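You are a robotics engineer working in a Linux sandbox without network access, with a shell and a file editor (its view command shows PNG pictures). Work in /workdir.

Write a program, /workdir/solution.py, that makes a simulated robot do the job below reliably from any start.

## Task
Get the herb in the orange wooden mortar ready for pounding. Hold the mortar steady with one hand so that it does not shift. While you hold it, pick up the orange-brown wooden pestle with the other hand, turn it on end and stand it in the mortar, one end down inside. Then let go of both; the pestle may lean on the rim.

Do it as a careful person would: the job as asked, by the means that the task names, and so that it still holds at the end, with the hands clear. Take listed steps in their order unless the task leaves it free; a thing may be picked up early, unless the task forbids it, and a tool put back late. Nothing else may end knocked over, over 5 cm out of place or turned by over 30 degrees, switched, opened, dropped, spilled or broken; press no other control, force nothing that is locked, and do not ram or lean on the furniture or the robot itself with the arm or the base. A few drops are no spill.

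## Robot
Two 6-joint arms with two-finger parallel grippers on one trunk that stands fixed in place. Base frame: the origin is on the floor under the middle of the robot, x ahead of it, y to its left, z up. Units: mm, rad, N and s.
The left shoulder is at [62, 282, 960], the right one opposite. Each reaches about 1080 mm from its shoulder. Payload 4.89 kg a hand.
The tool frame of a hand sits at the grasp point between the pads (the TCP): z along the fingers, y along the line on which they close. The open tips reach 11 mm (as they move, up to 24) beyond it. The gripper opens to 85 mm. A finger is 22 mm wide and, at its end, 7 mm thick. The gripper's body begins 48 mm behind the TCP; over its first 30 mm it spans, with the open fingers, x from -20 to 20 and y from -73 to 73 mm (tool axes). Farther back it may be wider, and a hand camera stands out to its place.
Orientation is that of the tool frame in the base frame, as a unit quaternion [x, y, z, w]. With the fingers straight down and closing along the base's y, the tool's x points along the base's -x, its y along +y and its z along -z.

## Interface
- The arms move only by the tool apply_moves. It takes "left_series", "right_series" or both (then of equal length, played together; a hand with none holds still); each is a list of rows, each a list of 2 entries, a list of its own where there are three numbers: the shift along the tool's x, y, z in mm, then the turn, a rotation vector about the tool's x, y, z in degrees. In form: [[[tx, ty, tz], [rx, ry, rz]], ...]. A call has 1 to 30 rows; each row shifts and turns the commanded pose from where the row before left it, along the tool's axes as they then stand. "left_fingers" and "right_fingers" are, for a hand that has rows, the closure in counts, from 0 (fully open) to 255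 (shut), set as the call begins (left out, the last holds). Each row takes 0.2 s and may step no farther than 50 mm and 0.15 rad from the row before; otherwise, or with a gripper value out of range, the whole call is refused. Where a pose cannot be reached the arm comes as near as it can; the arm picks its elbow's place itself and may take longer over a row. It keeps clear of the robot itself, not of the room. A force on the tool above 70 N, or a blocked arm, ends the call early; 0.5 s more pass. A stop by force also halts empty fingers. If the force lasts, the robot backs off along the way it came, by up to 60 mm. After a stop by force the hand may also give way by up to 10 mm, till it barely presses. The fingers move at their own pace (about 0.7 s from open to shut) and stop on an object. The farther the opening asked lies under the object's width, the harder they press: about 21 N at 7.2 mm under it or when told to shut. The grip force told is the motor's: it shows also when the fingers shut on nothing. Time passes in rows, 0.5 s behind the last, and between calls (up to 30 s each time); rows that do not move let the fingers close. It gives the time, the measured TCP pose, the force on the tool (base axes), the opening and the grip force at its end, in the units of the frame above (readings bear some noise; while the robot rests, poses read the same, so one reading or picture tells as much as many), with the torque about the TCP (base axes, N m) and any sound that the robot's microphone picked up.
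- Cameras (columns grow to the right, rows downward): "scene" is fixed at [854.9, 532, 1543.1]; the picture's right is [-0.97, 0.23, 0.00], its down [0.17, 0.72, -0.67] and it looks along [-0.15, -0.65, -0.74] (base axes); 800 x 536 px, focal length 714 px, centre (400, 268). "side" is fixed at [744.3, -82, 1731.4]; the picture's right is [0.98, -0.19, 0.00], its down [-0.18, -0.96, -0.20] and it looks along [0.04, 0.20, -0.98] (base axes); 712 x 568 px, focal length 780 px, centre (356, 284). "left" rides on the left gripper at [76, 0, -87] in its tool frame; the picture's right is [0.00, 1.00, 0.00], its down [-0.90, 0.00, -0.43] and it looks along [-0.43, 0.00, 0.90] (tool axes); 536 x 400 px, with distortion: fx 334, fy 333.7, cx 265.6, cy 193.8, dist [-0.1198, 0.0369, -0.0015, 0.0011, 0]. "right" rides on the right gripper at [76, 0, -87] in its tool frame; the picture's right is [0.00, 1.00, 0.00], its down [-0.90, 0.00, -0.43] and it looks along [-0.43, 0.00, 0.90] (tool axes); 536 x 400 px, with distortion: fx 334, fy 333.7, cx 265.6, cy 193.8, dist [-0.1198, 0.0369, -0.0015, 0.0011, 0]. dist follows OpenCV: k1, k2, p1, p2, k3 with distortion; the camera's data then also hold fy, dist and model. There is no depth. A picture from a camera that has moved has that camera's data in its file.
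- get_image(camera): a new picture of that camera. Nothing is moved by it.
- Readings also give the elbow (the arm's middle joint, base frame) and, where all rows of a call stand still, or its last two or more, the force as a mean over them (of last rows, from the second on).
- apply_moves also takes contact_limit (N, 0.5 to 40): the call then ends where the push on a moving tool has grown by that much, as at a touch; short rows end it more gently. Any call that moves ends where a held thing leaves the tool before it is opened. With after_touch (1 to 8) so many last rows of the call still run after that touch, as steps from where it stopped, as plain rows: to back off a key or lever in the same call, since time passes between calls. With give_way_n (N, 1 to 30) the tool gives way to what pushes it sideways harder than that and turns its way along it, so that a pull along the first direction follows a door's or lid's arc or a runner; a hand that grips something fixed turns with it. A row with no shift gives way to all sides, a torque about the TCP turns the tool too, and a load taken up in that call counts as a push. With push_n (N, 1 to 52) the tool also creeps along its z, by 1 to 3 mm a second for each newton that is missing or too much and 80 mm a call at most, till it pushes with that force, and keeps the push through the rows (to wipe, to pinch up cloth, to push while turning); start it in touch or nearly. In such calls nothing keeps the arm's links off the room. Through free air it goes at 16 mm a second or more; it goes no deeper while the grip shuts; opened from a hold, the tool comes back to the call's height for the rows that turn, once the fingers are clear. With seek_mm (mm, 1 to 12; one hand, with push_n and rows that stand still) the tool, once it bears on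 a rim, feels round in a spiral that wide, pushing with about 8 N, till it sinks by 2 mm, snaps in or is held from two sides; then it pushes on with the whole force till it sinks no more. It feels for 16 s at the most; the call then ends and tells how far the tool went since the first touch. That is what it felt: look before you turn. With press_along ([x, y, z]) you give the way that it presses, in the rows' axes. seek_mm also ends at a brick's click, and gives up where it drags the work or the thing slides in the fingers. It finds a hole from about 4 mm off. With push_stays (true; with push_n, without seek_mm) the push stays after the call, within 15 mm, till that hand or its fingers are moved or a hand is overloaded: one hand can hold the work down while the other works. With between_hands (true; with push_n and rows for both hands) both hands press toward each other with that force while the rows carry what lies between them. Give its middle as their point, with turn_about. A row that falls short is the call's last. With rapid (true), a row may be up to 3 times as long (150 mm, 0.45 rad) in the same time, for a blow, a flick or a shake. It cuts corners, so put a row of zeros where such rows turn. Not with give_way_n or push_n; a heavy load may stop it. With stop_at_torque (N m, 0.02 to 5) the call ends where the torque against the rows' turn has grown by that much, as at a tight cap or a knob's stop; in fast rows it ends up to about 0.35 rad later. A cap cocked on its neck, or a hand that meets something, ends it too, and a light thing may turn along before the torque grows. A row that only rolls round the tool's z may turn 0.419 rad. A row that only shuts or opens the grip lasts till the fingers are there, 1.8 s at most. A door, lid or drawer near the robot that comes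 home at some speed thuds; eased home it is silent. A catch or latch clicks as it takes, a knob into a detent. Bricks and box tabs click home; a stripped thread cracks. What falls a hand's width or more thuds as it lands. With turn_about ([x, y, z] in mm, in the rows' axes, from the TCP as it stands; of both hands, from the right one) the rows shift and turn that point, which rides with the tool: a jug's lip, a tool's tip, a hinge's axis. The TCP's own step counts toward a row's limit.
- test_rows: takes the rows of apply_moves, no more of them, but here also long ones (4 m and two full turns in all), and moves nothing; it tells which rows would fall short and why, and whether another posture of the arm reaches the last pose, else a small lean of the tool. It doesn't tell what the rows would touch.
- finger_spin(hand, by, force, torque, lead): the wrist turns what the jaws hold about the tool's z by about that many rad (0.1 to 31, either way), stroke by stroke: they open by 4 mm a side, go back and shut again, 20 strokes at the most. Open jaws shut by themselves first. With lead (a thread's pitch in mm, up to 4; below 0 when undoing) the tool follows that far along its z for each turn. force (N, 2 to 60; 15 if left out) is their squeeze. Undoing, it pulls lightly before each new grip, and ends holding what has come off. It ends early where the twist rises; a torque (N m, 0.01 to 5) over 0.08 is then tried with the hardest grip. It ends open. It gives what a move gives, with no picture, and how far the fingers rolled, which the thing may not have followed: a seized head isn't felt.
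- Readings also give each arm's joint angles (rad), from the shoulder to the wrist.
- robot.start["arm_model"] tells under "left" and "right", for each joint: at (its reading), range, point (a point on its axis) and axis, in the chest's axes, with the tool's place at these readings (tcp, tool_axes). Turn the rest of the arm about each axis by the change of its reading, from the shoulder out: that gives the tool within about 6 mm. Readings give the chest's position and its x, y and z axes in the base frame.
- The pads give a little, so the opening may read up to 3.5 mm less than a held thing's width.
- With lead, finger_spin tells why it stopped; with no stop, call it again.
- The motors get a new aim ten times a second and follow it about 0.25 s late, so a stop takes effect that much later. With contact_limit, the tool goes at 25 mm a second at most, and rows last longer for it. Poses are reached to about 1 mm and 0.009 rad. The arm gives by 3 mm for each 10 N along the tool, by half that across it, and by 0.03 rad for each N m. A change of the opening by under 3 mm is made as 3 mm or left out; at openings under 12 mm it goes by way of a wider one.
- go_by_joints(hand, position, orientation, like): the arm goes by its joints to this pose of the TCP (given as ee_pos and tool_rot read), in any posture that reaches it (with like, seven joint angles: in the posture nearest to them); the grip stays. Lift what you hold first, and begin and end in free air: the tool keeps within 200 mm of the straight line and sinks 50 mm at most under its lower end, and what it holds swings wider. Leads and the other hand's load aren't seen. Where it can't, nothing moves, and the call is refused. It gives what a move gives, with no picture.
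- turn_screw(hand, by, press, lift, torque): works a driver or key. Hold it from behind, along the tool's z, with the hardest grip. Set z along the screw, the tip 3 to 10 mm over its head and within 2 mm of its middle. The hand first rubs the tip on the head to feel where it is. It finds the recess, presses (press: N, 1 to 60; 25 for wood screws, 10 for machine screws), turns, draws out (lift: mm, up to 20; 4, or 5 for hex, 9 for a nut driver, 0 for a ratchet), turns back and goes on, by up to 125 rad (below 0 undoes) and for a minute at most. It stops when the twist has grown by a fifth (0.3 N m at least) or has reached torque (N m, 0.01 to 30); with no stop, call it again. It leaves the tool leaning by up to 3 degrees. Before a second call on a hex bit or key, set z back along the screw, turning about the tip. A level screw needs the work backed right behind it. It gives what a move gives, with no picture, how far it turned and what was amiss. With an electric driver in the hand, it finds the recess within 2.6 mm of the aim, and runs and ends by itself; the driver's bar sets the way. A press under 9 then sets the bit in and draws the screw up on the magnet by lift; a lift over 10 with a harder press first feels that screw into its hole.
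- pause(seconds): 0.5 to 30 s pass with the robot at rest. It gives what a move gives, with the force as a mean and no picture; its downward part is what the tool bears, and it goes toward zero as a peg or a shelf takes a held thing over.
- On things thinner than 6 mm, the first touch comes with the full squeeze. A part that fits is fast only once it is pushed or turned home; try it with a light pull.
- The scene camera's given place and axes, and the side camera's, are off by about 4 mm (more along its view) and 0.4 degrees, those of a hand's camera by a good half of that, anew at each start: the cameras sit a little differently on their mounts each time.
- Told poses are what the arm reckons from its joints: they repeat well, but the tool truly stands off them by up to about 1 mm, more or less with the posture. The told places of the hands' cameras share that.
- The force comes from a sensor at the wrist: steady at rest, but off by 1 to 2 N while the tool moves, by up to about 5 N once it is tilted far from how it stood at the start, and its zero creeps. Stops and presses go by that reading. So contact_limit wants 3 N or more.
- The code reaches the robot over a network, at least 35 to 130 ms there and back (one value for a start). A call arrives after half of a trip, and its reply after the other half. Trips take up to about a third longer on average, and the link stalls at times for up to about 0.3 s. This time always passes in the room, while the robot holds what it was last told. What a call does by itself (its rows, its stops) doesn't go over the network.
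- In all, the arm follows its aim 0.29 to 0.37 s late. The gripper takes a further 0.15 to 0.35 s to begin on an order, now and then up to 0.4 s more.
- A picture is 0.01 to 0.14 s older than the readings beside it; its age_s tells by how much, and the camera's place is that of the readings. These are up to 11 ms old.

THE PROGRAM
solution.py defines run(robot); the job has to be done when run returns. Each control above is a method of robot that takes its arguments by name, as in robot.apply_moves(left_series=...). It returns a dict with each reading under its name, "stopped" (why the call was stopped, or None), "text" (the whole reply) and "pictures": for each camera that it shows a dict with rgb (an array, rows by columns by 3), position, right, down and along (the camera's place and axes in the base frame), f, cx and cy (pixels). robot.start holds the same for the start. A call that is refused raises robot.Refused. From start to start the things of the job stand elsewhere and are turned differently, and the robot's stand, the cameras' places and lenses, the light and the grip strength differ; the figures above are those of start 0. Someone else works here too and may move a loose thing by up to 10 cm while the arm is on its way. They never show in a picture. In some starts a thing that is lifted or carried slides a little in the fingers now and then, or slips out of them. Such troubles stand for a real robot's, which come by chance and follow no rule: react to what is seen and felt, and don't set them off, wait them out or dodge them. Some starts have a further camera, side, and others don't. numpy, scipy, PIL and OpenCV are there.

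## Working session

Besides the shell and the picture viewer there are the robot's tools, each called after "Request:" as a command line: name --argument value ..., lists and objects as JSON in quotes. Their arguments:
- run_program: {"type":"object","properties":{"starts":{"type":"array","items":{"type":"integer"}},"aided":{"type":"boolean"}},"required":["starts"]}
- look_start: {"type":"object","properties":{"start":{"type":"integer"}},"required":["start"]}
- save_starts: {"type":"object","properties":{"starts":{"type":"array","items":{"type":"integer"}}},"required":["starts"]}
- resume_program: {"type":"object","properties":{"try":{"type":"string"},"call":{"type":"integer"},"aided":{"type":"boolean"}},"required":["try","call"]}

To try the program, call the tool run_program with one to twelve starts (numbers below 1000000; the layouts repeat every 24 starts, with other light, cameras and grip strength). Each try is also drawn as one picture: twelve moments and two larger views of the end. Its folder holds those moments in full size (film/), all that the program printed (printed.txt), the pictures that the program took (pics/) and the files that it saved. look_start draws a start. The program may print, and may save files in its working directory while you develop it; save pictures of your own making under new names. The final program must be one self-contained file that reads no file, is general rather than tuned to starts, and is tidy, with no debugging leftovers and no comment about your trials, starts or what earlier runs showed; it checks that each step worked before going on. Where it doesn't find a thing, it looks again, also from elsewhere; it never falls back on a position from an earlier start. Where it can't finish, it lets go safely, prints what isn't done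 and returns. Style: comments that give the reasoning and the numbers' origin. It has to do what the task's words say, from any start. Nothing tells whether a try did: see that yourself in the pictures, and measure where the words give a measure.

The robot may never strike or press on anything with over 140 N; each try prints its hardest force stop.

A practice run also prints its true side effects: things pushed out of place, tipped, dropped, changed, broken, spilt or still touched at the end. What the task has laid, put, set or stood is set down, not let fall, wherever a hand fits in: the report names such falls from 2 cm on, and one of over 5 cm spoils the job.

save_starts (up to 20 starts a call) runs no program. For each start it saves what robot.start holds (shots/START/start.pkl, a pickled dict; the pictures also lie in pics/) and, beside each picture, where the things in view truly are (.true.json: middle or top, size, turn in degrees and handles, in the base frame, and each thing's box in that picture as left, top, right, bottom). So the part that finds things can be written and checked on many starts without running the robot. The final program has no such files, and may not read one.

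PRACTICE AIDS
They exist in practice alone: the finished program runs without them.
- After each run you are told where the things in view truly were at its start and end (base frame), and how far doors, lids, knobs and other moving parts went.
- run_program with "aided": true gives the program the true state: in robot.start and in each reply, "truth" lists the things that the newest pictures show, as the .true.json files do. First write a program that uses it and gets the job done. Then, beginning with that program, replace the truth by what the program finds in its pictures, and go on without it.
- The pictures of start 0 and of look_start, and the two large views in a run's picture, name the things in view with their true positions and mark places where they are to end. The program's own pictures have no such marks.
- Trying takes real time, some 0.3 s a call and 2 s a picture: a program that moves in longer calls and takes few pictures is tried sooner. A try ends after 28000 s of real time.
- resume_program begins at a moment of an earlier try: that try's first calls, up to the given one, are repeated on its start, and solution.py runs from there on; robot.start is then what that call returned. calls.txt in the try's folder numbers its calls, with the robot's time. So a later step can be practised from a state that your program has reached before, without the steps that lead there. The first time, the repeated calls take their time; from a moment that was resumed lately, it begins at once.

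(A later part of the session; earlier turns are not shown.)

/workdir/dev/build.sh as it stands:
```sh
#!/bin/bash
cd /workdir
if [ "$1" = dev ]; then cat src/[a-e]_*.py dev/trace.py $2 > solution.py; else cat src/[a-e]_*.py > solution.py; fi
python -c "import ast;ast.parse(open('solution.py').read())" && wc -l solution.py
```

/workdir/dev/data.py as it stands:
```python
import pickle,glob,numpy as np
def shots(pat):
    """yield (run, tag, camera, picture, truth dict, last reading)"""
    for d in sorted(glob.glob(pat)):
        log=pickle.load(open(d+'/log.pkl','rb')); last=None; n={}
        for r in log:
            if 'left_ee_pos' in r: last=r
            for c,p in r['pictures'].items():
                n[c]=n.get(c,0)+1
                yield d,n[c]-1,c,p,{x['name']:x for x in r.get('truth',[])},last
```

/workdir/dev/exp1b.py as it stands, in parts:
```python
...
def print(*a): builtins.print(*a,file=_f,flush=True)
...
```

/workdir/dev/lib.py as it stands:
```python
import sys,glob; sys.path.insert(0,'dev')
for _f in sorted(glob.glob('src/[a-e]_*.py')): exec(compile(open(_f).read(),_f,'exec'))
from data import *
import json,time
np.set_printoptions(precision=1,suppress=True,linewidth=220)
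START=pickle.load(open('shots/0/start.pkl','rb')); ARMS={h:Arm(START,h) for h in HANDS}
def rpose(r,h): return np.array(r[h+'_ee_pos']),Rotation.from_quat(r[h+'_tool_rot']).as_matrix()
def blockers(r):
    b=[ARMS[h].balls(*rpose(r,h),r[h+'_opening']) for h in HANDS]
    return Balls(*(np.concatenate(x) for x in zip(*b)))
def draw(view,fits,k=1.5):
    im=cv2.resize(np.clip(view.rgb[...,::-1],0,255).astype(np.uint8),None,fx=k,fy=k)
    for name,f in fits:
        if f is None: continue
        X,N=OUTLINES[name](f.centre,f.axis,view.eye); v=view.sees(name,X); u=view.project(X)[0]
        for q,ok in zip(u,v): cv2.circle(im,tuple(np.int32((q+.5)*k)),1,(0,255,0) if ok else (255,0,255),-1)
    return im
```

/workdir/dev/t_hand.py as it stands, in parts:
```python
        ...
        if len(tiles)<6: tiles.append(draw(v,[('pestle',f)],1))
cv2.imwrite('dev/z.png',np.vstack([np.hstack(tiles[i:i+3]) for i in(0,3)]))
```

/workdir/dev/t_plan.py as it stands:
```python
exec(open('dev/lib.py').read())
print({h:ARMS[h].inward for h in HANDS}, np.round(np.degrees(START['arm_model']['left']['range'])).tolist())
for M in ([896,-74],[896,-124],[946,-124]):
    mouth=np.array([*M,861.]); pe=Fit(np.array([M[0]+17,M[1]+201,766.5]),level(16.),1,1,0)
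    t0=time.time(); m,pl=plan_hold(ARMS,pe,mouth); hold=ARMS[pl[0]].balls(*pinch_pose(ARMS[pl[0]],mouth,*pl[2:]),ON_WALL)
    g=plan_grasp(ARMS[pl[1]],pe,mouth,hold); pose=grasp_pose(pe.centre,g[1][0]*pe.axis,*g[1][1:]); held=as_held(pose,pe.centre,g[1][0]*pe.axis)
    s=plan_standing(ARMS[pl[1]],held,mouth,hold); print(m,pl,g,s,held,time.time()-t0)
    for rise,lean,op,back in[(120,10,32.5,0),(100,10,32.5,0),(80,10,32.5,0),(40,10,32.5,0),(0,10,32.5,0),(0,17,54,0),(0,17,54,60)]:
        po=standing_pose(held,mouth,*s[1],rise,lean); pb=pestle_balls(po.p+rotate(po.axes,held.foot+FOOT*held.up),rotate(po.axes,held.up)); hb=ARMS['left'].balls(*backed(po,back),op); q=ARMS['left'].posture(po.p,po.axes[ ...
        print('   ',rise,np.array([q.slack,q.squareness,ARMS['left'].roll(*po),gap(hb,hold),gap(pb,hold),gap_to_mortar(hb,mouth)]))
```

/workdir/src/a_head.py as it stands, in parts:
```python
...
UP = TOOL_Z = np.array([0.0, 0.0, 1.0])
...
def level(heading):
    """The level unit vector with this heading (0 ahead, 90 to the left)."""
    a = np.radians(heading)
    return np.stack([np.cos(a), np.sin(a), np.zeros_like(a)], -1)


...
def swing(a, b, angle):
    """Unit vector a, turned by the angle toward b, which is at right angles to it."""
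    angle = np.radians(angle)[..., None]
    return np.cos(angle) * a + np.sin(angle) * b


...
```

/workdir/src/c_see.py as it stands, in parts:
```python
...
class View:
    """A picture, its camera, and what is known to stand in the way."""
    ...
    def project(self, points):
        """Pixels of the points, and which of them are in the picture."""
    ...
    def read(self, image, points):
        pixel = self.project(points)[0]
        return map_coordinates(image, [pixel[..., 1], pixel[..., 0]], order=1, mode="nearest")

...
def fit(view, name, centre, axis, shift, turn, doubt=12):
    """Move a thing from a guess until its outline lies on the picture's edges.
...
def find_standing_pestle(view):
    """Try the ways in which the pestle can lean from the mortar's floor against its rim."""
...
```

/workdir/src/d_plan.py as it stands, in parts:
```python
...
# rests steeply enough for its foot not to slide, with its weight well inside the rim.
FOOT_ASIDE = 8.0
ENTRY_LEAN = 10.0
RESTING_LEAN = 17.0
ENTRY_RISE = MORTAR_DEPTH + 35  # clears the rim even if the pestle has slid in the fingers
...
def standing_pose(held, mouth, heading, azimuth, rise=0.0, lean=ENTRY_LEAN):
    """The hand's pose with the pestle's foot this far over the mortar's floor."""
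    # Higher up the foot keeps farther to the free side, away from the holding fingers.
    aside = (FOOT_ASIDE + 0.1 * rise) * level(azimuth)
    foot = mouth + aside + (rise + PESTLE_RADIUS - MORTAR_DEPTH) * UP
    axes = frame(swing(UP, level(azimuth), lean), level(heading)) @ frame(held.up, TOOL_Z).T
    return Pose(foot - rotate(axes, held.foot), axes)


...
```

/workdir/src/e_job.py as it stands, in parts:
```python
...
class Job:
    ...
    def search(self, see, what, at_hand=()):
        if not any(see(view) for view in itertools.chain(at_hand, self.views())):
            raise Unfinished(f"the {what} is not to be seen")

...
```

View /workdir/runs/007_start3/film.png

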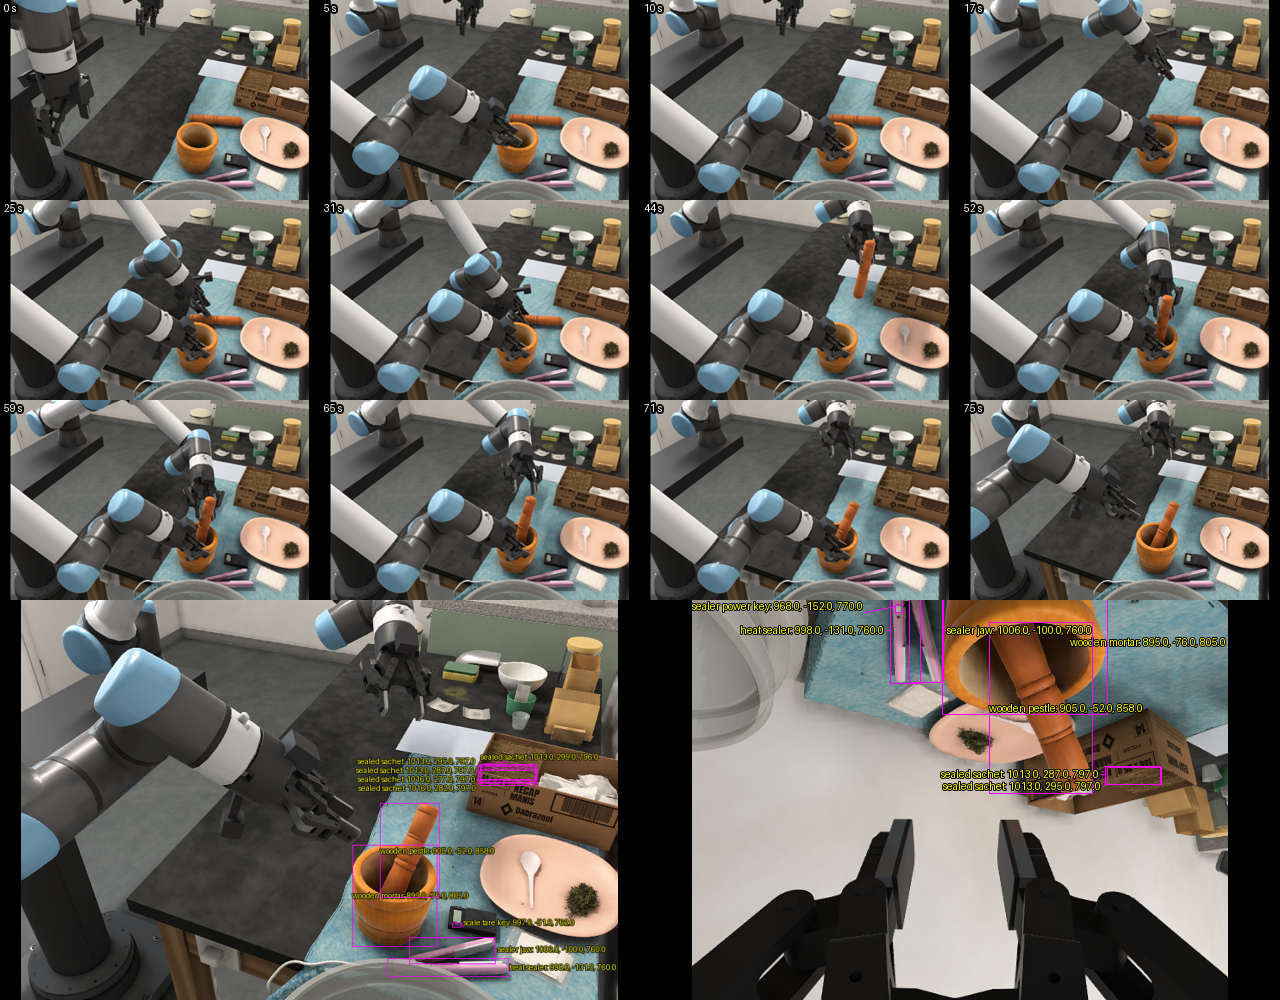

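```bash
cd /workdir && sed -i 's/^FOOT_ASIDE = 8.0/FOOT_ASIDE = 12.0/; s/^ENTRY_LEAN = 10.0/ENTRY_LEAN = 7.0/; s/^RESTING_LEAN = 17.0/RESTING_LEAN = 14.0/; s/FOOT_ASIDE + 0.1 \* rise/FOOT_ASIDE + 0.06 * rise/' src/d_plan.py && python dev/t_plan.py | head -8 && dev/build.sh dev
cat > dev/sum.py <<'EOF'
import sys,glob,re
for d in sorted(glob.glob(sys.argv[1]),key=lambda d:int(d.split('start')[1])):
    L=open(d+'/out.txt').read().splitlines()
    print(d,[l[3:] for l in L if l.startswith('>>')])
    im=[l for l in L if 'get_image' in l]
    for l in im[-2:]: print('     ',l[l.index('['):])
    print('      floor',[re.search(r'\[.*?\]',l).group() for l in L if 'stand_pestle/feel' in l],'stand',[l[26:] for l in L if 'find_standing' in l])
EOF
```

```text
{'left': np.float64(-1.0), 'right': np.float64(1.0)} [[-170.0, 170.0], [-95.0, 112.0], [0.0, 0.0], [2.0, 164.0], [-66.0, 273.0], [-170.0, 170.0], [-175.0, 175.0]]
0.8535897721639549 ('right', 'left', np.float64(32.48213792469113), 48) (np.float64(0.8535897721639549), (1, 40, 1)) (np.float64(1.0280523609072434), (np.float64(-70.58113888736357), np.float64(75.0))) Held(foot=array([86. ,  0. , 86.5]), up=array([-0.8,  0. , -0.6])) 0.38196468353271484
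    120 [ 73.9  38.9  43.   78.4  26.5 148. ]
    100 [ 77.4  38.9  42.9  67.9  20.1 128. ]
    80 [ 80.3  39.   42.8  59.7  18.8 108. ]
    40 [84.5 39.1 42.6 50.7 23.9 68. ]
    0 [86.5 39.2 42.3 31.5 27.9 28. ]
    0 [86.7 32.9 37.1 42.2 34.2 23.7]
998 solution.py
```

Request:
run_program --starts '[3,4,40,41,42,43,44,45]' --aided true

```text
start 3: the program ran to its end; ended at 76 s after 40 calls; force stops 0; side effects: none; picture: runs/008_start3/film.png
truly, at the start (base frame, mm): wooden mortar middle [896.0, -74.0, 805.0], turned -90.0 degrees; wooden pestle middle [913.0, 127.0, 766.0], turned 16.0 degrees; mortar top [896.0, -74.0, 776.0], turned -90.0 degrees; sealer plug middle [625.0, -179.0, 654.0], turned 0.0 degrees; leaf bucket middle [993.0, -390.0, 758.0], turned -90.0 degrees
truly, at the end (base frame, mm): wooden mortar middle [895.0, -76.0, 805.0], turned -90.0 degrees; wooden pestle middle [912.0, -56.0, 858.0], turned -127.0 degrees; mortar top [895.0, -76.0, 776.0], turned -90.0 degrees; sealer power key middle [968.0, -152.0, 770.0], slid to -0.0 (shut 0.0, open 2.0); sealed sachet middle [1015.0, 265.0, 796.0], turned -94.0 degrees; sealed sachet middle [1014.0, 269.0, 797.0], turned -94.0 degrees; heat sealer middle [998.0, -131.0, 760.0], turned 24.0 degrees; sealed sachet middle [1016.0, 273.0, 796.0], turned -94.0 degrees; sealed sachet middle [1016.0, 277.0, 797.0], turned -94.0 degrees; sealed sachet middle [1016.0, 282.0, 797.0], turned -94.0 degrees; sealed sachet middle [1013.0, 287.0, 797.0], turned -94.0 degrees; sealed sachet middle [1014.0, 291.0, 796.0], turned -94.0 degrees; sealer jaw middle [1006.0, -100.0, 760.0], turned to 14.7 degrees (shut 15.0, open 0.0); sealed sachet middle [1013.0, 295.0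, 797.0], turned -94.0 degrees; sealed sachet middle [1013.0, 299.0, 796.0], turned -94.0 degrees; sealed sachet middle [1015.0, 304.0, 797.0], turned -94.0 degrees
truly, parts that move: scale tare key slides from 0 (shut) to 1 (open) mm: -0 at the start, -0 to -0 on the way, -0 at the end; sealer jaw turns from 15 (shut) to 0 (open) degrees: 14.7 at the start, 14.7 to 14.7 on the way, 14.7 at the end; scale power key slides from 0 (shut) to 1 (open) mm: -0 at the start, -0 to -0 on the way, -0 at the end; sealer power key slides from 0 (shut) to 2 (open) mm: -0 at the start, -0 to -0 on the way, -0 at the end
Done: the pestle stands in the mortar and both hands are clear.

start 4: the program ran to its end; ended at 78 s after 40 calls; force stops 0; side effects: none; picture: runs/008_start4/film.png
truly, at the start (base frame, mm): wooden mortar middle [896.0, -124.0, 805.0], turned -90.0 degrees; wooden pestle middle [913.0, 77.0, 766.0], turned 16.0 degrees; mortar top [896.0, -124.0, 776.0], turned -90.0 degrees; sealer plug middle [625.0, -229.0, 654.0], turned 0.0 degrees; sealer power key middle [968.0, -202.0, 770.0], slid to -0.0 (shut 0.0, open 2.0)
truly, at the end (base frame, mm): wooden mortar middle [899.0, -124.0, 805.0], turned -93.0 degrees; wooden pestle middle [912.0, -91.0, 871.0], turned -116.0 degrees; mortar top [899.0, -124.0, 776.0], turned -93.0 degrees; sealer power key middle [968.0, -202.0, 770.0], slid to -0.0 (shut 0.0, open 2.0); sealed sachet middle [1014.0, 219.0, 797.0], turned -94.0 degrees; sealed sachet middle [1016.0, 223.0, 796.0], turned -94.0 degrees; sealed sachet middle [1016.0, 227.0, 797.0], turned -94.0 degrees; sealed sachet middle [1016.0, 232.0, 797.0], turned -94.0 degrees; sealed sachet middle [1013.0, 237.0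, 797.0], turned -94.0 degrees; sealed sachet middle [1014.0, 241.0, 796.0], turned -94.0 degrees; sealed sachet middle [1013.0, 245.0, 797.0], turned -94.0 degrees; heat sealer middle [998.0, -181.0, 760.0], turned 24.0 degrees; sealed sachet middle [1013.0, 249.0, 796.0], turned -94.0 degrees; sealed sachet middle [1015.0, 254.0, 797.0], turned -94.0 degrees; sealed sachet middle [1014.0, 258.0, 796.0], turned -94.0 degrees; sealer jaw middle [1006.0, -150.0, 760.0], turned to 14.7 degrees (shut 15.0, open 0.0)
truly, parts that move: sealer power key slides from 0 (shut) to 2 (open) mm: -0 at the start, -0 to -0 on the way, -0 at the end; scale tare key slides from 0 (shut) to 1 (open) mm: -0 at the start, -0 to -0 on the way, -0 at the end; sealer jaw turns from 15 (shut) to 0 (open) degrees: 14.7 at the start, 14.7 to 14.7 on the way, 14.7 at the end; scale power key slides from 0 (shut) to 1 (open) mm: -0 at the start, -0 to -0 on the way, -0 at the end
Done: the pestle stands in the mortar and both hands are clear.

start 40: the program ran to its end; ended at 76 s after 40 calls; force stops 0; side effects: none; picture: runs/008_start40/film.png
truly, at the start (base frame, mm): wooden mortar middle [946.0, -124.0, 805.0], turned -90.0 degrees; wooden pestle middle [963.0, 77.0, 766.0], turned 16.0 degrees; mortar top [946.0, -124.0, 776.0], turned -90.0 degrees; sealer plug middle [675.0, -229.0, 654.0], turned 0.0 degrees
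truly, at the end (base frame, mm): wooden mortar middle [944.0, -125.0, 805.0], turned -88.0 degrees; wooden pestle middle [954.0, -92.0, 871.0], turned -114.0 degrees; mortar top [944.0, -125.0, 776.0], turned -88.0 degrees; sealer power key middle [1018.0, -202.0, 770.0], slid to -0.0 (shut 0.0, open 2.0); heat sealer middle [1048.0, -181.0, 760.0], turned 24.0 degrees; sealer jaw middle [1056.0, -150.0, 760.0], turned to 14.7 degrees (shut 15.0, open 0.0); scale tare key middle [1047.0, -101.0, 762.0], slid to -0.0 (shut 0.0, open 1.0); scale power key middle [1042.0, -65.0, 762.0], slid to -0.0 (shut 0.0, open 1.0); sealed sachet middle [1065.0, 215.0, 796.0], turned -94.0 degrees; sealed sachet middle [1064.0, 219.0, 797.0], turned -94.0 degrees; sealed sachet middle [1066.0, 223.0, 796.0], turned -94.0 degrees; sealed sachet middle [1066.0, 227.0, 797.0], turned -94.0 degrees; sealed sachet middle [1066.0, 232.0, 797.0], turned -94.0 degrees; sealed sachet middle [1063.0, 237.0, 797.0], turned -94.0 degrees; pocket scale middle [1068.0, -80.0, 757.0], turned -83.0 degrees; sealed sachet middle [1064.0, 241.0, 796.0], turned -94.0 degrees
truly, parts that move: sealer power key slides from 0 (shut) to 2 (open) mm: -0 at the start, -0 to -0 on the way, -0 at the end; scale tare key slides from 0 (shut) to 1 (open) mm: -0 at the start, -0 to -0 on the way, -0 at the end; sealer jaw turns from 15 (shut) to 0 (open) degrees: 14.7 at the start, 14.7 to 14.7 on the way, 14.7 at the end; scale power key slides from 0 (shut) to 1 (open) mm: -0 at the start, -0 to -0 on the way, -0 at the end
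Done: the pestle stands in the mortar and both hands are clear.

start 41: the program ran to its end; ended at 75 s after 40 calls; force stops 0; side effects: none; picture: runs/008_start41/film.png
truly, at the start (base frame, mm): wooden mortar middle [946.0, -124.0, 805.0], turned -90.0 degrees; wooden pestle middle [963.0, 77.0, 766.0], turned 16.0 degrees; mortar top [946.0, -124.0, 776.0], turned -90.0 degrees; sealer plug middle [675.0, -229.0, 654.0], turned 0.0 degrees; spare plastic liner sheet middle [915.0, 471.0, 749.0], its own corners [[805.0, 556.0, 749.0], [805.0, 386.0, 749.0], [1025.0, 386.0, 750.0], [1025.0, 556.0, 749.0]], 100% lying open; sealed sachet middle [1063.0, 237.0, 797.0], turned -94.0 degrees; sealed sachet middle [1063.0, 245.0, 797.0], turned -94.0 degrees; sealed sachet middle [1063.0, 249.0, 796.0], turned -94.0 degrees
truly, at the end (base frame, mm): wooden mortar middle [944.0, -126.0, 805.0], turned -90.0 degrees; wooden pestle middle [952.0, -92.0, 870.0], turned -97.0 degrees; mortar top [944.0, -126.0, 776.0], turned -90.0 degrees; sealer power key middle [1018.0, -202.0, 770.0], slid to -0.0 (shut 0.0, open 2.0); heat sealer middle [1048.0, -181.0, 760.0], turned 24.0 degrees; sealer jaw middle [1056.0, -150.0, 760.0], turned to 14.7 degrees (shut 15.0, open 0.0); scale tare key middle [1047.0, -101.0, 762.0], slid to -0.0 (shut 0.0, open 1.0); sealed sachet middle [1064.0, 219.0, 797.0], turned -94.0 degrees; sealed sachet middle [1066.0, 223.0, 796.0], turned -94.0 degrees; sealed sachet middle [1066.0, 227.0, 797.0], turned -94.0 degrees; sealed sachet middle [1063.0, 237.0, 797.0], turned -94.0 degrees; sealed sachet middle [1066.0, 232.0, 797.0], turned -94.0 degrees; scale power key middle [1042.0, -65.0, 762.0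], slid to -0.0 (shut 0.0, open 1.0); sealed sachet middle [1064.0, 241.0, 796.0], turned -94.0 degrees; sealed sachet middle [1063.0, 245.0, 797.0], turned -94.0 degrees; sealed sachet middle [1063.0, 249.0, 796.0], turned -94.0 degrees
truly, parts that move: sealer power key slides from 0 (shut) to 2 (open) mm: -0 at the start, -0 to -0 on the way, -0 at the end; scale tare key slides from 0 (shut) to 1 (open) mm: -0 at the start, -0 to -0 on the way, -0 at the end; sealer jaw turns from 15 (shut) to 0 (open) degrees: 14.7 at the start, 14.7 to 14.7 on the way, 14.7 at the end; scale power key slides from 0 (shut) to 1 (open) mm: -0 at the start, -0 to -0 on the way, -0 at the end
The pestle has slid by 12 mm in the fingers.
Done: the pestle stands in the mortar and both hands are clear.

start 42: the program ran to its end; ended at 81 s after 40 calls; force stops 0; side effects: none; picture: runs/008_start42/film.png
truly, at the start (base frame, mm): wooden mortar middle [946.0, -124.0, 805.0], turned -90.0 degrees; wooden pestle middle [963.0, 77.0, 766.0], turned 16.0 degrees; mortar top [946.0, -124.0, 776.0], turned -90.0 degrees
truly, at the end (base frame, mm): wooden mortar middle [946.0, -125.0, 805.0], turned -91.0 degrees; wooden pestle middle [952.0, -91.0, 871.0], turned -108.0 degrees; mortar top [946.0, -125.0, 776.0], turned -91.0 degrees; sealer power key middle [1018.0, -202.0, 770.0], slid to -0.0 (shut 0.0, open 2.0); heat sealer middle [1048.0, -181.0, 760.0], turned 24.0 degrees; sealer jaw middle [1056.0, -150.0, 760.0], turned to 14.7 degrees (shut 15.0, open 0.0); scale tare key middle [1047.0, -101.0, 762.0], slid to -0.0 (shut 0.0, open 1.0); scale power key middle [1042.0, -65.0, 762.0], slid to -0.0 (shut 0.0, open 1.0); sealed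 sachet middle [1065.0, 215.0, 796.0], turned -94.0 degrees; sealed sachet middle [1064.0, 219.0, 797.0], turned -94.0 degrees; sealed sachet middle [1066.0, 223.0, 796.0], turned -94.0 degrees; sealed sachet middle [1066.0, 227.0, 797.0], turned -94.0 degrees; pocket scale middle [1068.0, -80.0, 757.0], turned -83.0 degrees; sealed sachet middle [1066.0, 232.0, 797.0], turned -94.0 degrees; sealed sachet middle [1063.0, 237.0, 797.0], turned -94.0 degrees; sealed sachet middle [1064.0, 241.0, 796.0], turned -94.0 degrees
truly, parts that move: sealer power key slides from 0 (shut) to 2 (open) mm: -0 at the start, -0 to -0 on the way, -0 at the end; scale tare key slides from 0 (shut) to 1 (open) mm: -0 at the start, -0 to -0 on the way, -0 at the end; sealer jaw turns from 15 (shut) to 0 (open) degrees: 14.7 at the start, 14.7 to 14.7 on the way, 14.7 at the end; scale power key slides from 0 (shut) to 1 (open) mm: -0 at the start, -0 to -0 on the way, -0 at the end
Done: the pestle stands in the mortar and both hands are clear.

start 43: the program ran to its end; ended at 77 s after 40 calls; force stops 0; side effects: none; picture: runs/008_start43/film.png
truly, at the start (base frame, mm): wooden mortar middle [946.0, -124.0, 805.0], turned -90.0 degrees; wooden pestle middle [963.0, 77.0, 766.0], turned 16.0 degrees; mortar top [946.0, -124.0, 776.0], turned -90.0 degrees; sealer plug middle [675.0, -229.0, 654.0], turned 0.0 degrees
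truly, at the end (base frame, mm): wooden mortar middle [944.0, -126.0, 805.0], turned -88.0 degrees; wooden pestle middle [950.0, -92.0, 872.0], turned -105.0 degrees; mortar top [944.0, -126.0, 776.0], turned -88.0 degrees; sealer power key middle [1018.0, -202.0, 770.0], slid to -0.0 (shut 0.0, open 2.0); heat sealer middle [1048.0, -181.0, 760.0], turned 24.0 degrees; sealer jaw middle [1056.0, -150.0, 760.0], turned to 14.7 degrees (shut 15.0, open 0.0); scale tare key middle [1047.0, -101.0, 762.0], slid to -0.0 (shut 0.0, open 1.0); sealed sachet middle [1065.0, 215.0, 796.0], turned -94.0 degrees; sealed sachet middle [1064.0, 219.0, 797.0], turned -94.0 degrees; sealed sachet middle [1066.0, 223.0, 796.0], turned -94.0 degrees; sealed sachet middle [1066.0, 227.0, 797.0], turned -94.0 degrees; sealed sachet middle [1063.0, 237.0, 797.0], turned -94.0 degrees; sealed sachet middle [1066.0, 232.0, 797.0], turned -94.0 degrees; sealed sachet middle [1064.0, 241.0, 796.0], turned -94.0 degrees; scale power key middle [1042.0, -65.0, 762.0], slid to -0.0 (shut 0.0, open 1.0); sealed sachet middle [1063.0, 245.0, 797.0], turned -94.0 degrees
truly, parts that move: sealer jaw turns from 15 (shut) to 0 (open) degrees: 14.7 at the start, 14.7 to 14.7 on the way, 14.7 at the end; sealer power key slides from 0 (shut) to 2 (open) mm: -0 at the start, -0 to -0 on the way, -0 at the end; scale tare key slides from 0 (shut) to 1 (open) mm: -0 at the start, -0 to -0 on the way, -0 at the end; scale power key slides from 0 (shut) to 1 (open) mm: -0 at the start, -0 to -0 on the way, -0 at the end
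The pestle has slid by 12 mm in the fingers.
Done: the pestle stands in the mortar and both hands are clear.

start 44: the program ran to its end; ended at 83 s after 42 calls; force stops 0; side effects: none; picture: runs/008_start44/film.png
truly, at the start (base frame, mm): wooden mortar middle [946.0, -124.0, 805.0], turned -90.0 degrees; wooden pestle middle [963.0, 77.0, 766.0], turned 16.0 degrees; mortar top [946.0, -124.0, 776.0], turned -90.0 degrees; sealer plug middle [675.0, -229.0, 654.0], turned 0.0 degrees
truly, at the end (base frame, mm): wooden mortar middle [943.0, -126.0, 805.0], turned -88.0 degrees; wooden pestle middle [950.0, -92.0, 871.0], turned -113.0 degrees; mortar top [943.0, -126.0, 776.0], turned -88.0 degrees; sealer power key middle [1018.0, -202.0, 770.0], slid to -0.0 (shut 0.0, open 2.0); heat sealer middle [1048.0, -181.0, 760.0], turned 24.0 degrees; sealer jaw middle [1056.0, -150.0, 760.0], turned to 14.7 degrees (shut 15.0, open 0.0); scale tare key middle [1047.0, -101.0, 762.0], slid to -0.0 (shut 0.0, open 1.0); scale power key middle [1042.0, -65.0, 762.0], slid to -0.0 (shut 0.0, open 1.0); sealed sachet middle [1065.0, 215.0, 796.0], turned -94.0 degrees; sealed sachet middle [1064.0, 219.0, 797.0], turned -94.0 degrees; sealed sachet middle [1066.0, 223.0, 796.0], turned -94.0 degrees; sealed sachet middle [1066.0, 227.0, 797.0], turned -94.0 degrees; sealed sachet middle [1066.0, 232.0, 797.0], turned -94.0 degrees; sealed sachet middle [1063.0, 237.0, 797.0], turned -94.0 degrees; pocket scale middle [1068.0, -80.0, 757.0], turned -83.0 degrees; sealed sachet middle [1064.0, 241.0, 796.0], turned -94.0 degrees
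truly, parts that move: sealer power key slides from 0 (shut) to 2 (open) mm: -0 at the start, -0 to -0 on the way, -0 at the end; scale tare key slides from 0 (shut) to 1 (open) mm: -0 at the start, -0 to -0 on the way, -0 at the end; sealer jaw turns from 15 (shut) to 0 (open) degrees: 14.7 at the start, 14.7 to 14.7 on the way, 14.7 at the end; scale power key slides from 0 (shut) to 1 (open) mm: -0 at the start, -0 to -0 on the way, -0 at the end
Not sure: the pestle stood in the mortar, but the last look does not show it there.

start 45: the program ran to its end; ended at 74 s after 40 calls; force stops 0; side effects: none; picture: runs/008_start45/film.png
truly, at the start (base frame, mm): wooden mortar middle [946.0, -124.0, 805.0], turned -90.0 degrees; wooden pestle middle [963.0, 77.0, 766.0], turned 16.0 degrees; mortar top [946.0, -124.0, 776.0], turned -90.0 degrees; sealer plug middle [675.0, -229.0, 654.0], turned 0.0 degrees
truly, at the end (base frame, mm): wooden mortar middle [946.0, -125.0, 805.0], turned -90.0 degrees; wooden pestle middle [947.0, -90.0, 872.0], turned -97.0 degrees; mortar top [946.0, -125.0, 776.0], turned -90.0 degrees; sealer power key middle [1018.0, -202.0, 770.0], slid to -0.0 (shut 0.0, open 2.0); heat sealer middle [1048.0, -181.0, 760.0], turned 24.0 degrees; sealer jaw middle [1056.0, -150.0, 760.0], turned to 14.7 degrees (shut 15.0, open 0.0); scale tare key middle [1047.0, -101.0, 762.0], slid to -0.0 (shut 0.0, open 1.0); scale power key middle [1042.0, -65.0, 762.0], slid to -0.0 (shut 0.0, open 1.0); pocket scale middle [1068.0, -80.0, 757.0], turned -83.0 degrees; sealed sachet middle [1065.0, 215.0, 796.0], turned -94.0 degrees; sealed sachet middle [1064.0, 219.0, 797.0], turned -94.0 degrees; sealed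 sachet middle [1066.0, 223.0, 796.0], turned -94.0 degrees; sealed sachet middle [1066.0, 227.0, 797.0], turned -94.0 degrees; sealed sachet middle [1063.0, 237.0, 797.0], turned -94.0 degrees; sealed sachet middle [1066.0, 232.0, 797.0], turned -94.0 degrees; sealed sachet middle [1064.0, 241.0, 796.0], turned -94.0 degrees
truly, parts that move: scale tare key slides from 0 (shut) to 1 (open) mm: -0 at the start, -0 to -0 on the way, -0 at the end; sealer jaw turns from 15 (shut) to 0 (open) degrees: 14.7 at the start, 14.7 to 14.7 on the way, 14.7 at the end; scale power key slides from 0 (shut) to 1 (open) mm: -0 at the start, -0 to -0 on the way, -0 at the end; sealer power key slides from 0 (shut) to 2 (open) mm: -0 at the start, -0 to -0 on the way, -0 at the end
The pestle has slid by 21 mm in the fingers.
Done: the pestle stands in the mortar and both hands are clear.
```

```bash
cd /workdir && python dev/sum.py 'runs/008_*'; for s in 41 43 45; do echo $s; grep -A40 "pick_pestle/set_fingers" runs/008_start$s/out.txt | cut -c1-200 | head -26; done
```

```text
runs/008_start3 ['Done: the pestle stands in the mortar and both hands are clear.']
      [('wooden mortar', [895.0, -75.0, 806.0], -90.0, 1), ('wooden pestle', [913.0, -46.0, 872.0], -120.0, 102)]
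      [('wooden mortar', [895.0, -76.0, 805.0], -90.0, 0), ('wooden pestle', [912.0, -56.0, 858.0], -127.0, 113)]
      floor ['[904.5, -39.9, 913.6]'] stand ['[[912.45, -45.67, 875.06], [-0.15, -0.2, -0.97], 0.97, 0.62, 0.45]', '[[912.73, -54.97, 855.86], [-0.38, -0.51, -0.77], 0.82, 0.57, 0.71]']
runs/008_start4 ['Done: the pestle stands in the mortar and both hands are clear.']
      [('wooden mortar', [899.0, -124.0, 805.0], -93.0, 0), ('wooden pestle', [912.0, -91.0, 871.0], -116.0, 107)]
      [('wooden mortar', [899.0, -124.0, 805.0], -93.0, 0), ('wooden pestle', [912.0, -91.0, 871.0], -116.0, 107)]
      floor ['[908.0, -90.4, 915.4]'] stand ['[[912.38, -91.36, 873.24], [-0.15, -0.22, -0.96], 0.98, 0.6, 0.42]', '[[910.44, -93.79, 875.69], [-0.29, -0.45, -0.84], 0.81, 0.65, 0.86]']
runs/008_start40 ['Done: the pestle stands in the mortar and both hands are clear.']
      [('wooden mortar', [944.0, -125.0, 805.0], -88.0, 0), ('wooden pestle', [954.0, -92.0, 871.0], -114.0, 105)]
      [('wooden mortar', [944.0, -125.0, 805.0], -88.0, 0), ('wooden pestle', [954.0, -92.0, 871.0], -114.0, 105)]
      floor ['[947.5, -93.3, 913.3]'] stand ['[[954.41, -94.71, 870.67], [-0.13, -0.24, -0.96], 0.95, 0.58, 0.38]', '[[949.69, -94.09, 872.98], [-0.2, -0.36, -0.91], 0.82, 0.66, 0.76]']
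runs/008_start41 ['The pestle has slid by 12 mm in the fingers.', 'Done: the pestle stands in the mortar and both hands are clear.']
      [('wooden mortar', [944.0, -125.0, 806.0], -89.0, 0), ('wooden pestle', [952.0, -92.0, 871.0], -96.0, 107)]
      [('wooden mortar', [944.0, -126.0, 805.0], -90.0, 0), ('wooden pestle', [952.0, -92.0, 870.0], -97.0, 108)]
      floor ['[943.4, -83.6, 914.6]'] stand ['[[951.09, -88.96, 872.42], [-0.06, -0.27, -0.96], 0.91, 0.59, 0.61]', '[[952.02, -93.59, 864.96], [-0.04, -0.35, -0.93], 0.76, 0.61, 0.83]']
runs/008_start42 ['Done: the pestle stands in the mortar and both hands are clear.']
      [('wooden mortar', [946.0, -124.0, 806.0], -91.0, 0), ('wooden pestle', [951.0, -90.0, 871.0], -107.0, 108)]
      [('wooden mortar', [946.0, -125.0, 805.0], -91.0, 0), ('wooden pestle', [952.0, -91.0, 871.0], -108.0, 108)]
      floor ['[950.4, -93.1, 914.6]'] stand ['[[951.08, -93.83, 869.76], [-0.12, -0.28, -0.95], 0.97, 0.61, 0.42]', '[[951.4, -92.58, 868.32], [-0.09, -0.32, -0.94], 0.78, 0.63, 0.8]']
runs/008_start43 ['The pestle has slid by 12 mm in the fingers.', 'Done: the pestle stands in the mortar and both hands are clear.']
      [('wooden mortar', [944.0, -126.0, 806.0], -88.0, 0), ('wooden pestle', [950.0, -92.0, 872.0], -103.0, 102)]
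      [('wooden mortar', [944.0, -126.0, 805.0], -88.0, 0), ('wooden pestle', [950.0, -92.0, 872.0], -105.0, 102)]
      floor ['[941.5, -86.3, 916.2]'] stand ['[[949.22, -94.06, 872.32], [-0.09, -0.2, -0.97], 0.95, 0.6, 0.49]', '[[947.79, -95.33, 869.5], [-0.04, -0.23, -0.97], 0.77, 0.62, 0.82]']
runs/008_start44 ['Not sure: the pestle stood in the mortar, but the last look does not show it there.']
      [('wooden mortar', [943.0, -126.0, 805.0], -88.0, 0), ('wooden pestle', [950.0, -92.0, 871.0], -113.0, 107)]
      [('wooden mortar', [943.0, -126.0, 805.0], -88.0, 0), ('wooden pestle', [950.0, -92.0, 871.0], -113.0, 107)]
      floor ['[948.9, -95.9, 909.4]'] stand ['[[953.07, -97.99, 869.0], [-0.12, -0.28, -0.95], 0.99, 0.61, 0.33]', 'None', 'None', 'None']
runs/008_start45 ['The pestle has slid by 21 mm in the fingers.', 'Done: the pestle stands in the mortar and both hands are clear.']
      [('wooden mortar', [946.0, -125.0, 805.0], -90.0, 0), ('wooden pestle', [947.0, -90.0, 872.0], -97.0, 102)]
      [('wooden mortar', [946.0, -125.0, 805.0], -90.0, 0), ('wooden pestle', [947.0, -90.0, 872.0], -97.0, 102)]
      floor ['[936.7, -81.4, 914.8]'] stand ['[[951.55, -94.0, 874.26], [-0.06, -0.25, -0.97], 1.0, 0.63, 0.43]', '[[947.83, -89.61, 872.28], [0.01, -0.24, -0.97], 0.79, 0.65, 0.74]']
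41
16 pick_pestle/set_fingers left 1 t 33.4 [924.9, 64.8, 778.8] F [1.2, 1.4, 1.3] [0.1, -0.5, 0.9] o 32.8 17.6  []
     as_held [[85.73, -0.0, 86.74], [-0.77, 0.0, -0.64]]
17 pick_pestle/move left 4 t 34.9 [925.0, 65.1, 828.2] F [0.7, 1.5, 0.3] [-0.3, -0.4, 0.8] o 32.8 17.6  []
18 travel/move left 6 t 36.9 [925.5, 65.4, 1027.2] F [0.5, 1.7, 0.1] [-0.5, -0.6, 0.7] o 32.8 17.6  []
19 travel/move left 2 t 38.0 [971.8, 73.1, 1028.4] F [0.5, 2.3, 0.2] [0.0, -0.9, 1.7] o 32.8 17.6  []
20 turn_on_end/move left 25 t 43.7 [971.0, 73.4, 1028.8] F [0.2, -1.5, 1.9] [-0.3, -0.9, 1.3] o 32.4 17.6  []
21 get_image {'camera': 'left'} [('wooden mortar', [944.0, -125.0, 806.0], -88.0, 0), ('wooden pestle', [979.0, 56.0, 988.0], -87.0, 100)]
     fit_held_pestle [[980.2, 55.0, 990.96], [-0.02, -0.15, -0.99], 0.88, 0.62, 0.64]
     as_held [[77.21, 0.0, 95.1], [-0.73, -0.0, -0.69]]
>> The pestle has slid by 12 mm in the fingers.
22 stand_pestle/move left 7 t 46.4 [946.3, -78.6, 1026.9] F [0.6, -2.0, 2.0] [-0.6, -0.3, 1.1] o 32.4 17.6  []
23 get_image {'camera': 'left'} [('wooden mortar', [944.0, -125.0, 806.0], -89.0, 0), ('wooden pestle', [952.0, -97.0, 985.0], -91.0, 99)]
     fit_held_pestle [[952.69, -97.39, 987.59], [-0.02, -0.12, -0.99], 0.88, 0.62, 0.63]
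     as_held [[77.94, 0.0, 96.02], [-0.72, -0.0, -0.69]]
24 do/stand_pestle left 21 t 51.8 [945.0, -83.9, 925.0] F [-0.1, -1.9, 2.1] [-0.3, -0.7, 2.0] o 32.4 17.6  []
25 stand_pestle/feel left 28 t 54.8 [943.4, -83.6, 914.6] F [0.9, -2.0, 3.6] [0.7, -1.3, 0.1] o 32.4 17.2 stopped in row 12 (left hand): the force on the tool changed by as much as was asked; the  []
26 do/stand_pestle left 1 t 55.7 [944.6, -85.1, 915.0] F [0.0, -1.8, 2.0] [0.4, -1.0, 1.1] o 32.4 17.2  []
27 run/do left 12 t 58.8 [948.4, -70.8, 911.9] F [0.2, -2.1, 2.4] [-0.3, -1.1, 0.5] o 32.4 17.2  []
28 stand_pestle/set_fingers left 1 t 60.8 [948.4, -70.8, 911.7] F [0.2, -2.4, 3.6] [0.0, -0.8, 0.6] o 38.4 17.2  []
29 stand_pestle/set_fingers left 1 t 62.1 [948.3, -70.8, 911.7] F [0.1, -2.1, 3.7] [-0.3, -0.9, 0.7] o 54.4 17.2  []
30 do/draw_back left 5 t 63.8 [925.8, -15.8, 949.7] F [0.3, -2.3, 3.3] [-0.5, -0.9, 0.1] o 54.4 17.2  []
31 do/draw_back left 1 t 64.7 [926.0, -16.0, 961.2] F [0.5, -2.1, 3.5] [-0.1, -0.8, 0.5] o 54.4 17.2  []
32 get_image {'camera': 'left'} [('wooden mortar', [944.0, -125.0, 806.0], -89.0, 0), ('wooden pestle', [952.0, -92.0, 871.0], -96.0, 107)]
     find_standing_pestle [[951.09, -88.96, 872.42], [-0.06, -0.27, -0.96], 0.91, 0.59, 0.61]
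33 let_go/set_fingers right 1 t 67.1 [965.5, -172.4, 855.4] F [0.4, -2.2, 3.2] [0.0, -0.6, -0.6] o 54.4 33.6  []
34 let_go/draw_back left 5 t 68.8 [904.2, 38.5, 999.2] F [0.4, -2.6, 3.6] [0.0, -0.8, -0.4] o 54.4 33.6  []
43
16 pick_pestle/set_fingers left 1 t 34.0 [926.6, 64.9, 778.9] F [1.3, -0.9, -1.8] [-0.6, -0.2, -0.7] o 32.8 17.2  []
     as_held [[86.14, 0.0, 85.57], [-0.77, -0.0, -0.64]]
17 pick_pestle/move left 4 t 35.5 [926.2, 64.8, 828.9] F [0.8, -1.0, -3.8] [-0.8, 0.1, -0.9] o 32.8 17.2  []
18 travel/move left 6 t 37.6 [926.0, 64.9, 1029.9] F [0.5, -0.9, -4.4] [-0.8, 0.1, -1.3] o 32.4 17.2  []
19 travel/move left 2 t 38.7 [969.1, 70.3, 1031.2] F [0.4, -1.4, -2.8] [-0.7, -0.2, -0.1] o 32.4 17.2  []
20 turn_on_end/move left 25 t 44.4 [969.6, 70.7, 1030.9] F [0.1, 1.5, -1.3] [-1.0, -0.6, -0.2] o 32.4 17.2  []
21 get_image {'camera': 'left'} [('wooden mortar', [944.0, -126.0, 806.0], -88.0, 0), ('wooden pestle', [976.0, 56.0, 988.0], -99.0, 97)]
     fit_held_pestle [[977.34, 51.85, 987.96], [-0.03, -0.15, -0.99], 0.85, 0.62, 0.58]
     as_held [[82.18, -0.0, 97.38], [-0.73, 0.0, -0.68]]
>> The pestle has slid by 12 mm in the fingers.
22 stand_pestle/move left 7 t 47.1 [944.6, -79.8, 1034.9] F [0.0, 1.8, -1.2] [-0.8, 0.0, 0.0] o 32.4 17.2  []
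23 get_image {'camera': 'left'} [('wooden mortar', [944.0, -126.0, 806.0], -88.0, 0), ('wooden pestle', [949.0, -95.0, 992.0], -102.0, 96)]
     fit_held_pestle [[950.47, -101.47, 991.17], [-0.05, -0.09, -0.99], 0.91, 0.66, 0.58]
     as_held [[83.16, -0.0, 97.42], [-0.76, 0.0, -0.65]]
24 do/stand_pestle left 21 t 52.5 [943.0, -85.1, 934.1] F [0.0, 1.3, -0.3] [-0.4, -0.1, -0.1] o 32.4 17.2  []
25 stand_pestle/feel left 29 t 56.6 [941.5, -86.3, 916.2] F [0.2, 1.2, 0.9] [-0.4, -0.3, -0.5] o 32.4 17.2 stopped in row 18 (left hand): the force on the tool changed by as much as was asked; the  []
26 do/stand_pestle left 1 t 57.5 [942.6, -86.9, 916.6] F [0.2, 1.5, -0.5] [-1.0, -0.2, -1.1] o 32.4 17.2  []
27 run/do left 12 t 60.7 [946.0, -72.3, 913.9] F [-0.1, 0.9, -0.5] [-0.9, -0.6, -0.6] o 32.4 17.2  []
28 stand_pestle/set_fingers left 1 t 62.4 [947.0, -72.1, 913.7] F [-0.2, 1.0, 0.3] [-0.8, -0.7, -1.0] o 38.8 17.2  []
29 stand_pestle/set_fingers left 1 t 63.7 [947.0, -72.1, 913.7] F [0.0, 1.0, 0.4] [-1.1, -0.5, -1.1] o 54.0 17.2  []
30 do/draw_back left 5 t 65.4 [924.1, -17.0, 951.2] F [0.0, 1.8, -0.1] [-1.3, -0.6, -1.1] o 54.0 17.2  []
31 do/draw_back left 1 t 66.3 [923.9, -17.0, 963.7] F [-0.2, 1.2, 0.0] [-0.7, -0.1, -1.0] o 54.0 17.2  []
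32 get_image {'camera': 'left'} [('wooden mortar', [944.0, -126.0, 806.0], -88.0, 0), ('wooden pestle', [950.0, -92.0, 872.0], -103.0, 102)]
     find_standing_pestle [[949.22, -94.06, 872.32], [-0.09, -0.2, -0.97], 0.95, 0.6, 0.49]
33 let_go/set_fingers right 1 t 68.7 [964.4, -173.9, 857.4] F [-0.5, 1.8, -0.1] [-0.9, 0.3, -1.1] o 54.0 33.6  []
34 let_go/draw_back left 5 t 70.4 [902.2, 37.5, 1000.6] F [0.2, 1.4, 0.0] [-0.7, 0.1, -1.2] o 54.0 33.6  []
45
16 pick_pestle/set_fingers left 1 t 32.8 [923.2, 66.0, 778.7] F [0.0, -0.8, -1.8] [-0.5, -0.8, 0.7] o 32.4 16.3  []
     as_held [[85.66, 0.0, 86.75], [-0.76, -0.0, -0.65]]
17 pick_pestle/move left 4 t 34.2 [923.0, 66.1, 828.5] F [1.2, -0.6, -3.8] [-0.6, -1.0, 0.6] o 32.4 16.3  []
18 travel/move left 6 t 36.2 [922.3, 66.6, 1034.6] F [0.9, -0.8, -3.5] [-0.2, -0.8, 0.9] o 32.4 16.3  []
19 travel/move left 2 t 37.2 [970.0, 72.3, 1035.7] F [0.4, -0.8, -3.6] [-1.3, -1.5, 1.1] o 32.4 16.3  []
20 turn_on_end/move left 25 t 42.9 [970.2, 72.6, 1034.8] F [-0.6, -0.3, -1.8] [-0.5, -1.5, 1.0] o 32.4 16.3  []
21 get_image {'camera': 'left'} [('wooden mortar', [946.0, -125.0, 805.0], -90.0, 0), ('wooden pestle', [978.0, 55.0, 994.0], -83.0, 101)]
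     fit_held_pestle [[984.24, 48.57, 997.14], [-0.01, -0.16, -0.99], 0.86, 0.64, 0.67]
     as_held [[71.19, 0.0, 102.18], [-0.71, -0.0, -0.7]]
>> The pestle has slid by 21 mm in the fingers.
22 stand_pestle/move left 7 t 45.5 [938.1, -75.5, 1033.5] F [-0.8, -0.2, -1.7] [-0.2, -0.8, 0.8] o 32.4 16.3  []
23 get_image {'camera': 'left'} [('wooden mortar', [946.0, -125.0, 805.0], -90.0, 0), ('wooden pestle', [945.0, -91.0, 992.0], -89.0, 98)]
     fit_held_pestle [[950.52, -97.05, 993.85], [-0.03, -0.13, -0.99], 0.84, 0.62, 0.71]
     as_held [[71.68, 0.0, 102.51], [-0.7, 0.0, -0.71]]
24 do/stand_pestle left 21 t 50.9 [936.7, -79.1, 932.5] F [-0.3, -0.4, -1.3] [-0.2, -1.0, 0.9] o 32.4 16.3  []
25 stand_pestle/feel left 29 t 54.9 [936.7, -81.4, 914.8] F [-0.2, 0.3, 1.0] [-0.3, -1.1, 1.0] o 32.4 16.3 stopped in row 17 (left hand): the force on the tool changed by as much as was asked; the  []
26 do/stand_pestle left 1 t 55.8 [935.7, -82.1, 915.2] F [0.0, 0.2, -1.1] [-0.2, -1.0, 0.7] o 32.4 16.3  []
27 run/do left 12 t 58.9 [939.4, -70.6, 912.3] F [0.2, -0.4, -1.4] [-0.3, -0.3, 1.1] o 32.4 16.3 stopped in row 12 (left hand): the force on the tool changed by as much as was asked; the  []
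28 stand_pestle/set_fingers left 1 t 60.1 [939.4, -70.6, 913.0] F [0.0, -0.2, -0.3] [-0.3, -1.1, 0.8] o 38.9 16.3  []
29 stand_pestle/set_fingers left 1 t 61.3 [939.3, -70.7, 913.1] F [0.1, -0.6, 0.2] [-0.4, -1.0, 0.8] o 54.0 16.3  []
30 do/draw_back left 5 t 63.0 [910.7, -21.4, 953.6] F [0.2, -0.7, -1.0] [-0.1, -1.5, 0.6] o 54.0 16.3  []
31 do/draw_back left 1 t 63.8 [910.6, -21.3, 962.8] F [-0.4, 0.3, -0.6] [-0.2, -1.2, 0.3] o 54.0 16.3  []
32 get_image {'camera': 'left'} [('wooden mortar', [946.0, -125.0, 805.0], -90.0, 0), ('wooden pestle', [947.0, -90.0, 872.0], -97.0, 102)]
     find_standing_pestle [[951.55, -94.0, 874.26], [-0.06, -0.25, -0.97], 1.0, 0.63, 0.43]
33 let_go/set_fingers right 1 t 66.2 [966.4, -172.8, 859.2] F [-0.4, 0.1, -0.6] [-0.2, -1.1, 0.2] o 54.0 34.1  []
34 let_go/draw_back left 5 t 67.8 [882.6, 28.2, 1004.2] F [-0.1, -0.3, -0.7] [-0.1, -0.8, -0.2] o 54.0 34.1  []
```

```bash
cd /workdir && cat > dev/t_end.py <<'EOF'
exec(open('dev/lib.py').read())
tiles=[]
for pat in sys.argv[1:]:
  S=list(shots(pat))
  for d,i,c,p,T,last in S[-3:]:
    if 'wooden mortar' not in T or i==0: continue
    M=np.array([*T['wooden mortar']['centre'][:2],861.]); v=View(p,blockers(last),M)
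    P=np.array(T['wooden pestle']['centre'])
    f=fit(v,'pestle',P,-swing(UP,level(70.),17),np.eye(3)/10,np.eye(3)*5); print(d,c,f,find_standing_pestle(v))
    u=np.int32(v.project(P)[0]*2); im=np.pad(draw(v,[('pestle',f)],2),((300,300),(300,300),(0,0)))
    lk=np.pad(cv2.resize(np.repeat((v.likeness['pestle']*255).astype(np.uint8)[...,None],3,2),None,fx=2,fy=2),((300,300),(300,300),(0,0)))
    tiles.append(np.vstack([x[u[1]+80:u[1]+520,u[0]+130:u[0]+470] for x in(im,lk)]))
cv2.imwrite('dev/z.png',np.hstack(tiles[:5]))
EOF
python dev/t_end.py runs/008_start44 runs/008_start4
```

```text
runs/008_start44 right Fit(centre=array([948. , -94.5, 869.9]), axis=array([-0.1, -0.3, -0.9]), support=np.float64(0.719626168224299), seen=np.float64(0.5746268656716418), misfit=np.float64(0.867580663865496)) Fit(centre=array([948.6, -93.8, 869.7]), axis=array([-0.1, -0.3, -0.9]), support=np.float64(0.7264150943396226), seen=np.float64(0.5746268656716418), misfit=np.float64(0.8566278490834671))
runs/008_start44 scene Fit(centre=array([946.9, -84.7, 864.9]), axis=array([-0.1, -0.3, -1. ]), support=np.float64(0.5354330708661418), seen=np.float64(0.53125), misfit=np.float64(1.0921643460005335)) None
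runs/008_start44 side Fit(centre=array([951.5, -87.8, 874.6]), axis=array([-0.1, -0.3, -0.9]), support=np.float64(0.5409836065573771), seen=np.float64(0.5409836065573771), misfit=np.float64(1.13493427762871)) Fit(centre=array([ 939.5, -106.7,  874.4]), axis=array([ 0. , -0.1, -1. ]), support=np.float64(0.7272727272727273), seen=np.float64(0.7272727272727273), misfit=np.float64(0.8321931252152829))
runs/008_start4 left Fit(centre=array([ 910.8, -105.9,  995.6]), axis=array([-0.1, -0. , -1. ]), support=np.float64(0.8369565217391305), seen=np.float64(0.6015625), misfit=np.float64(0.7146282250020881)) Fit(centre=array([ 902.8, -112.9,  884.9]), axis=array([0.1, 0.1, 1. ]), support=np.float64(0.88), seen=np.float64(0.34375), misfit=np.float64(0.5120200994433862))
runs/008_start4 left Fit(centre=array([909.8, -91. , 873.7]), axis=array([-0.2, -0.2, -1. ]), support=np.float64(0.9523809523809523), seen=np.float64(0.5882352941176471), misfit=np.float64(0.48637939312311074)) Fit(centre=array([910.3, -93.3, 872.7]), axis=array([-0.2, -0.2, -1. ]), support=np.float64(0.9647058823529412), seen=np.float64(0.6029411764705882), misfit=np.float64(0.37055288141269555))
runs/008_start4 right Fit(centre=array([912.7, -95.3, 875.3]), axis=array([-0.3, -0.4, -0.8]), support=np.float64(0.8037383177570093), seen=np.float64(0.6417910447761194), misfit=np.float64(0.8338870429796853)) Fit(centre=array([912.8, -95.2, 875.3]), axis=array([-0.3, -0.4, -0.8]), support=np.float64(0.8037383177570093), seen=np.float64(0.6417910447761194), misfit=np.float64(0.8325776034430418))
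```

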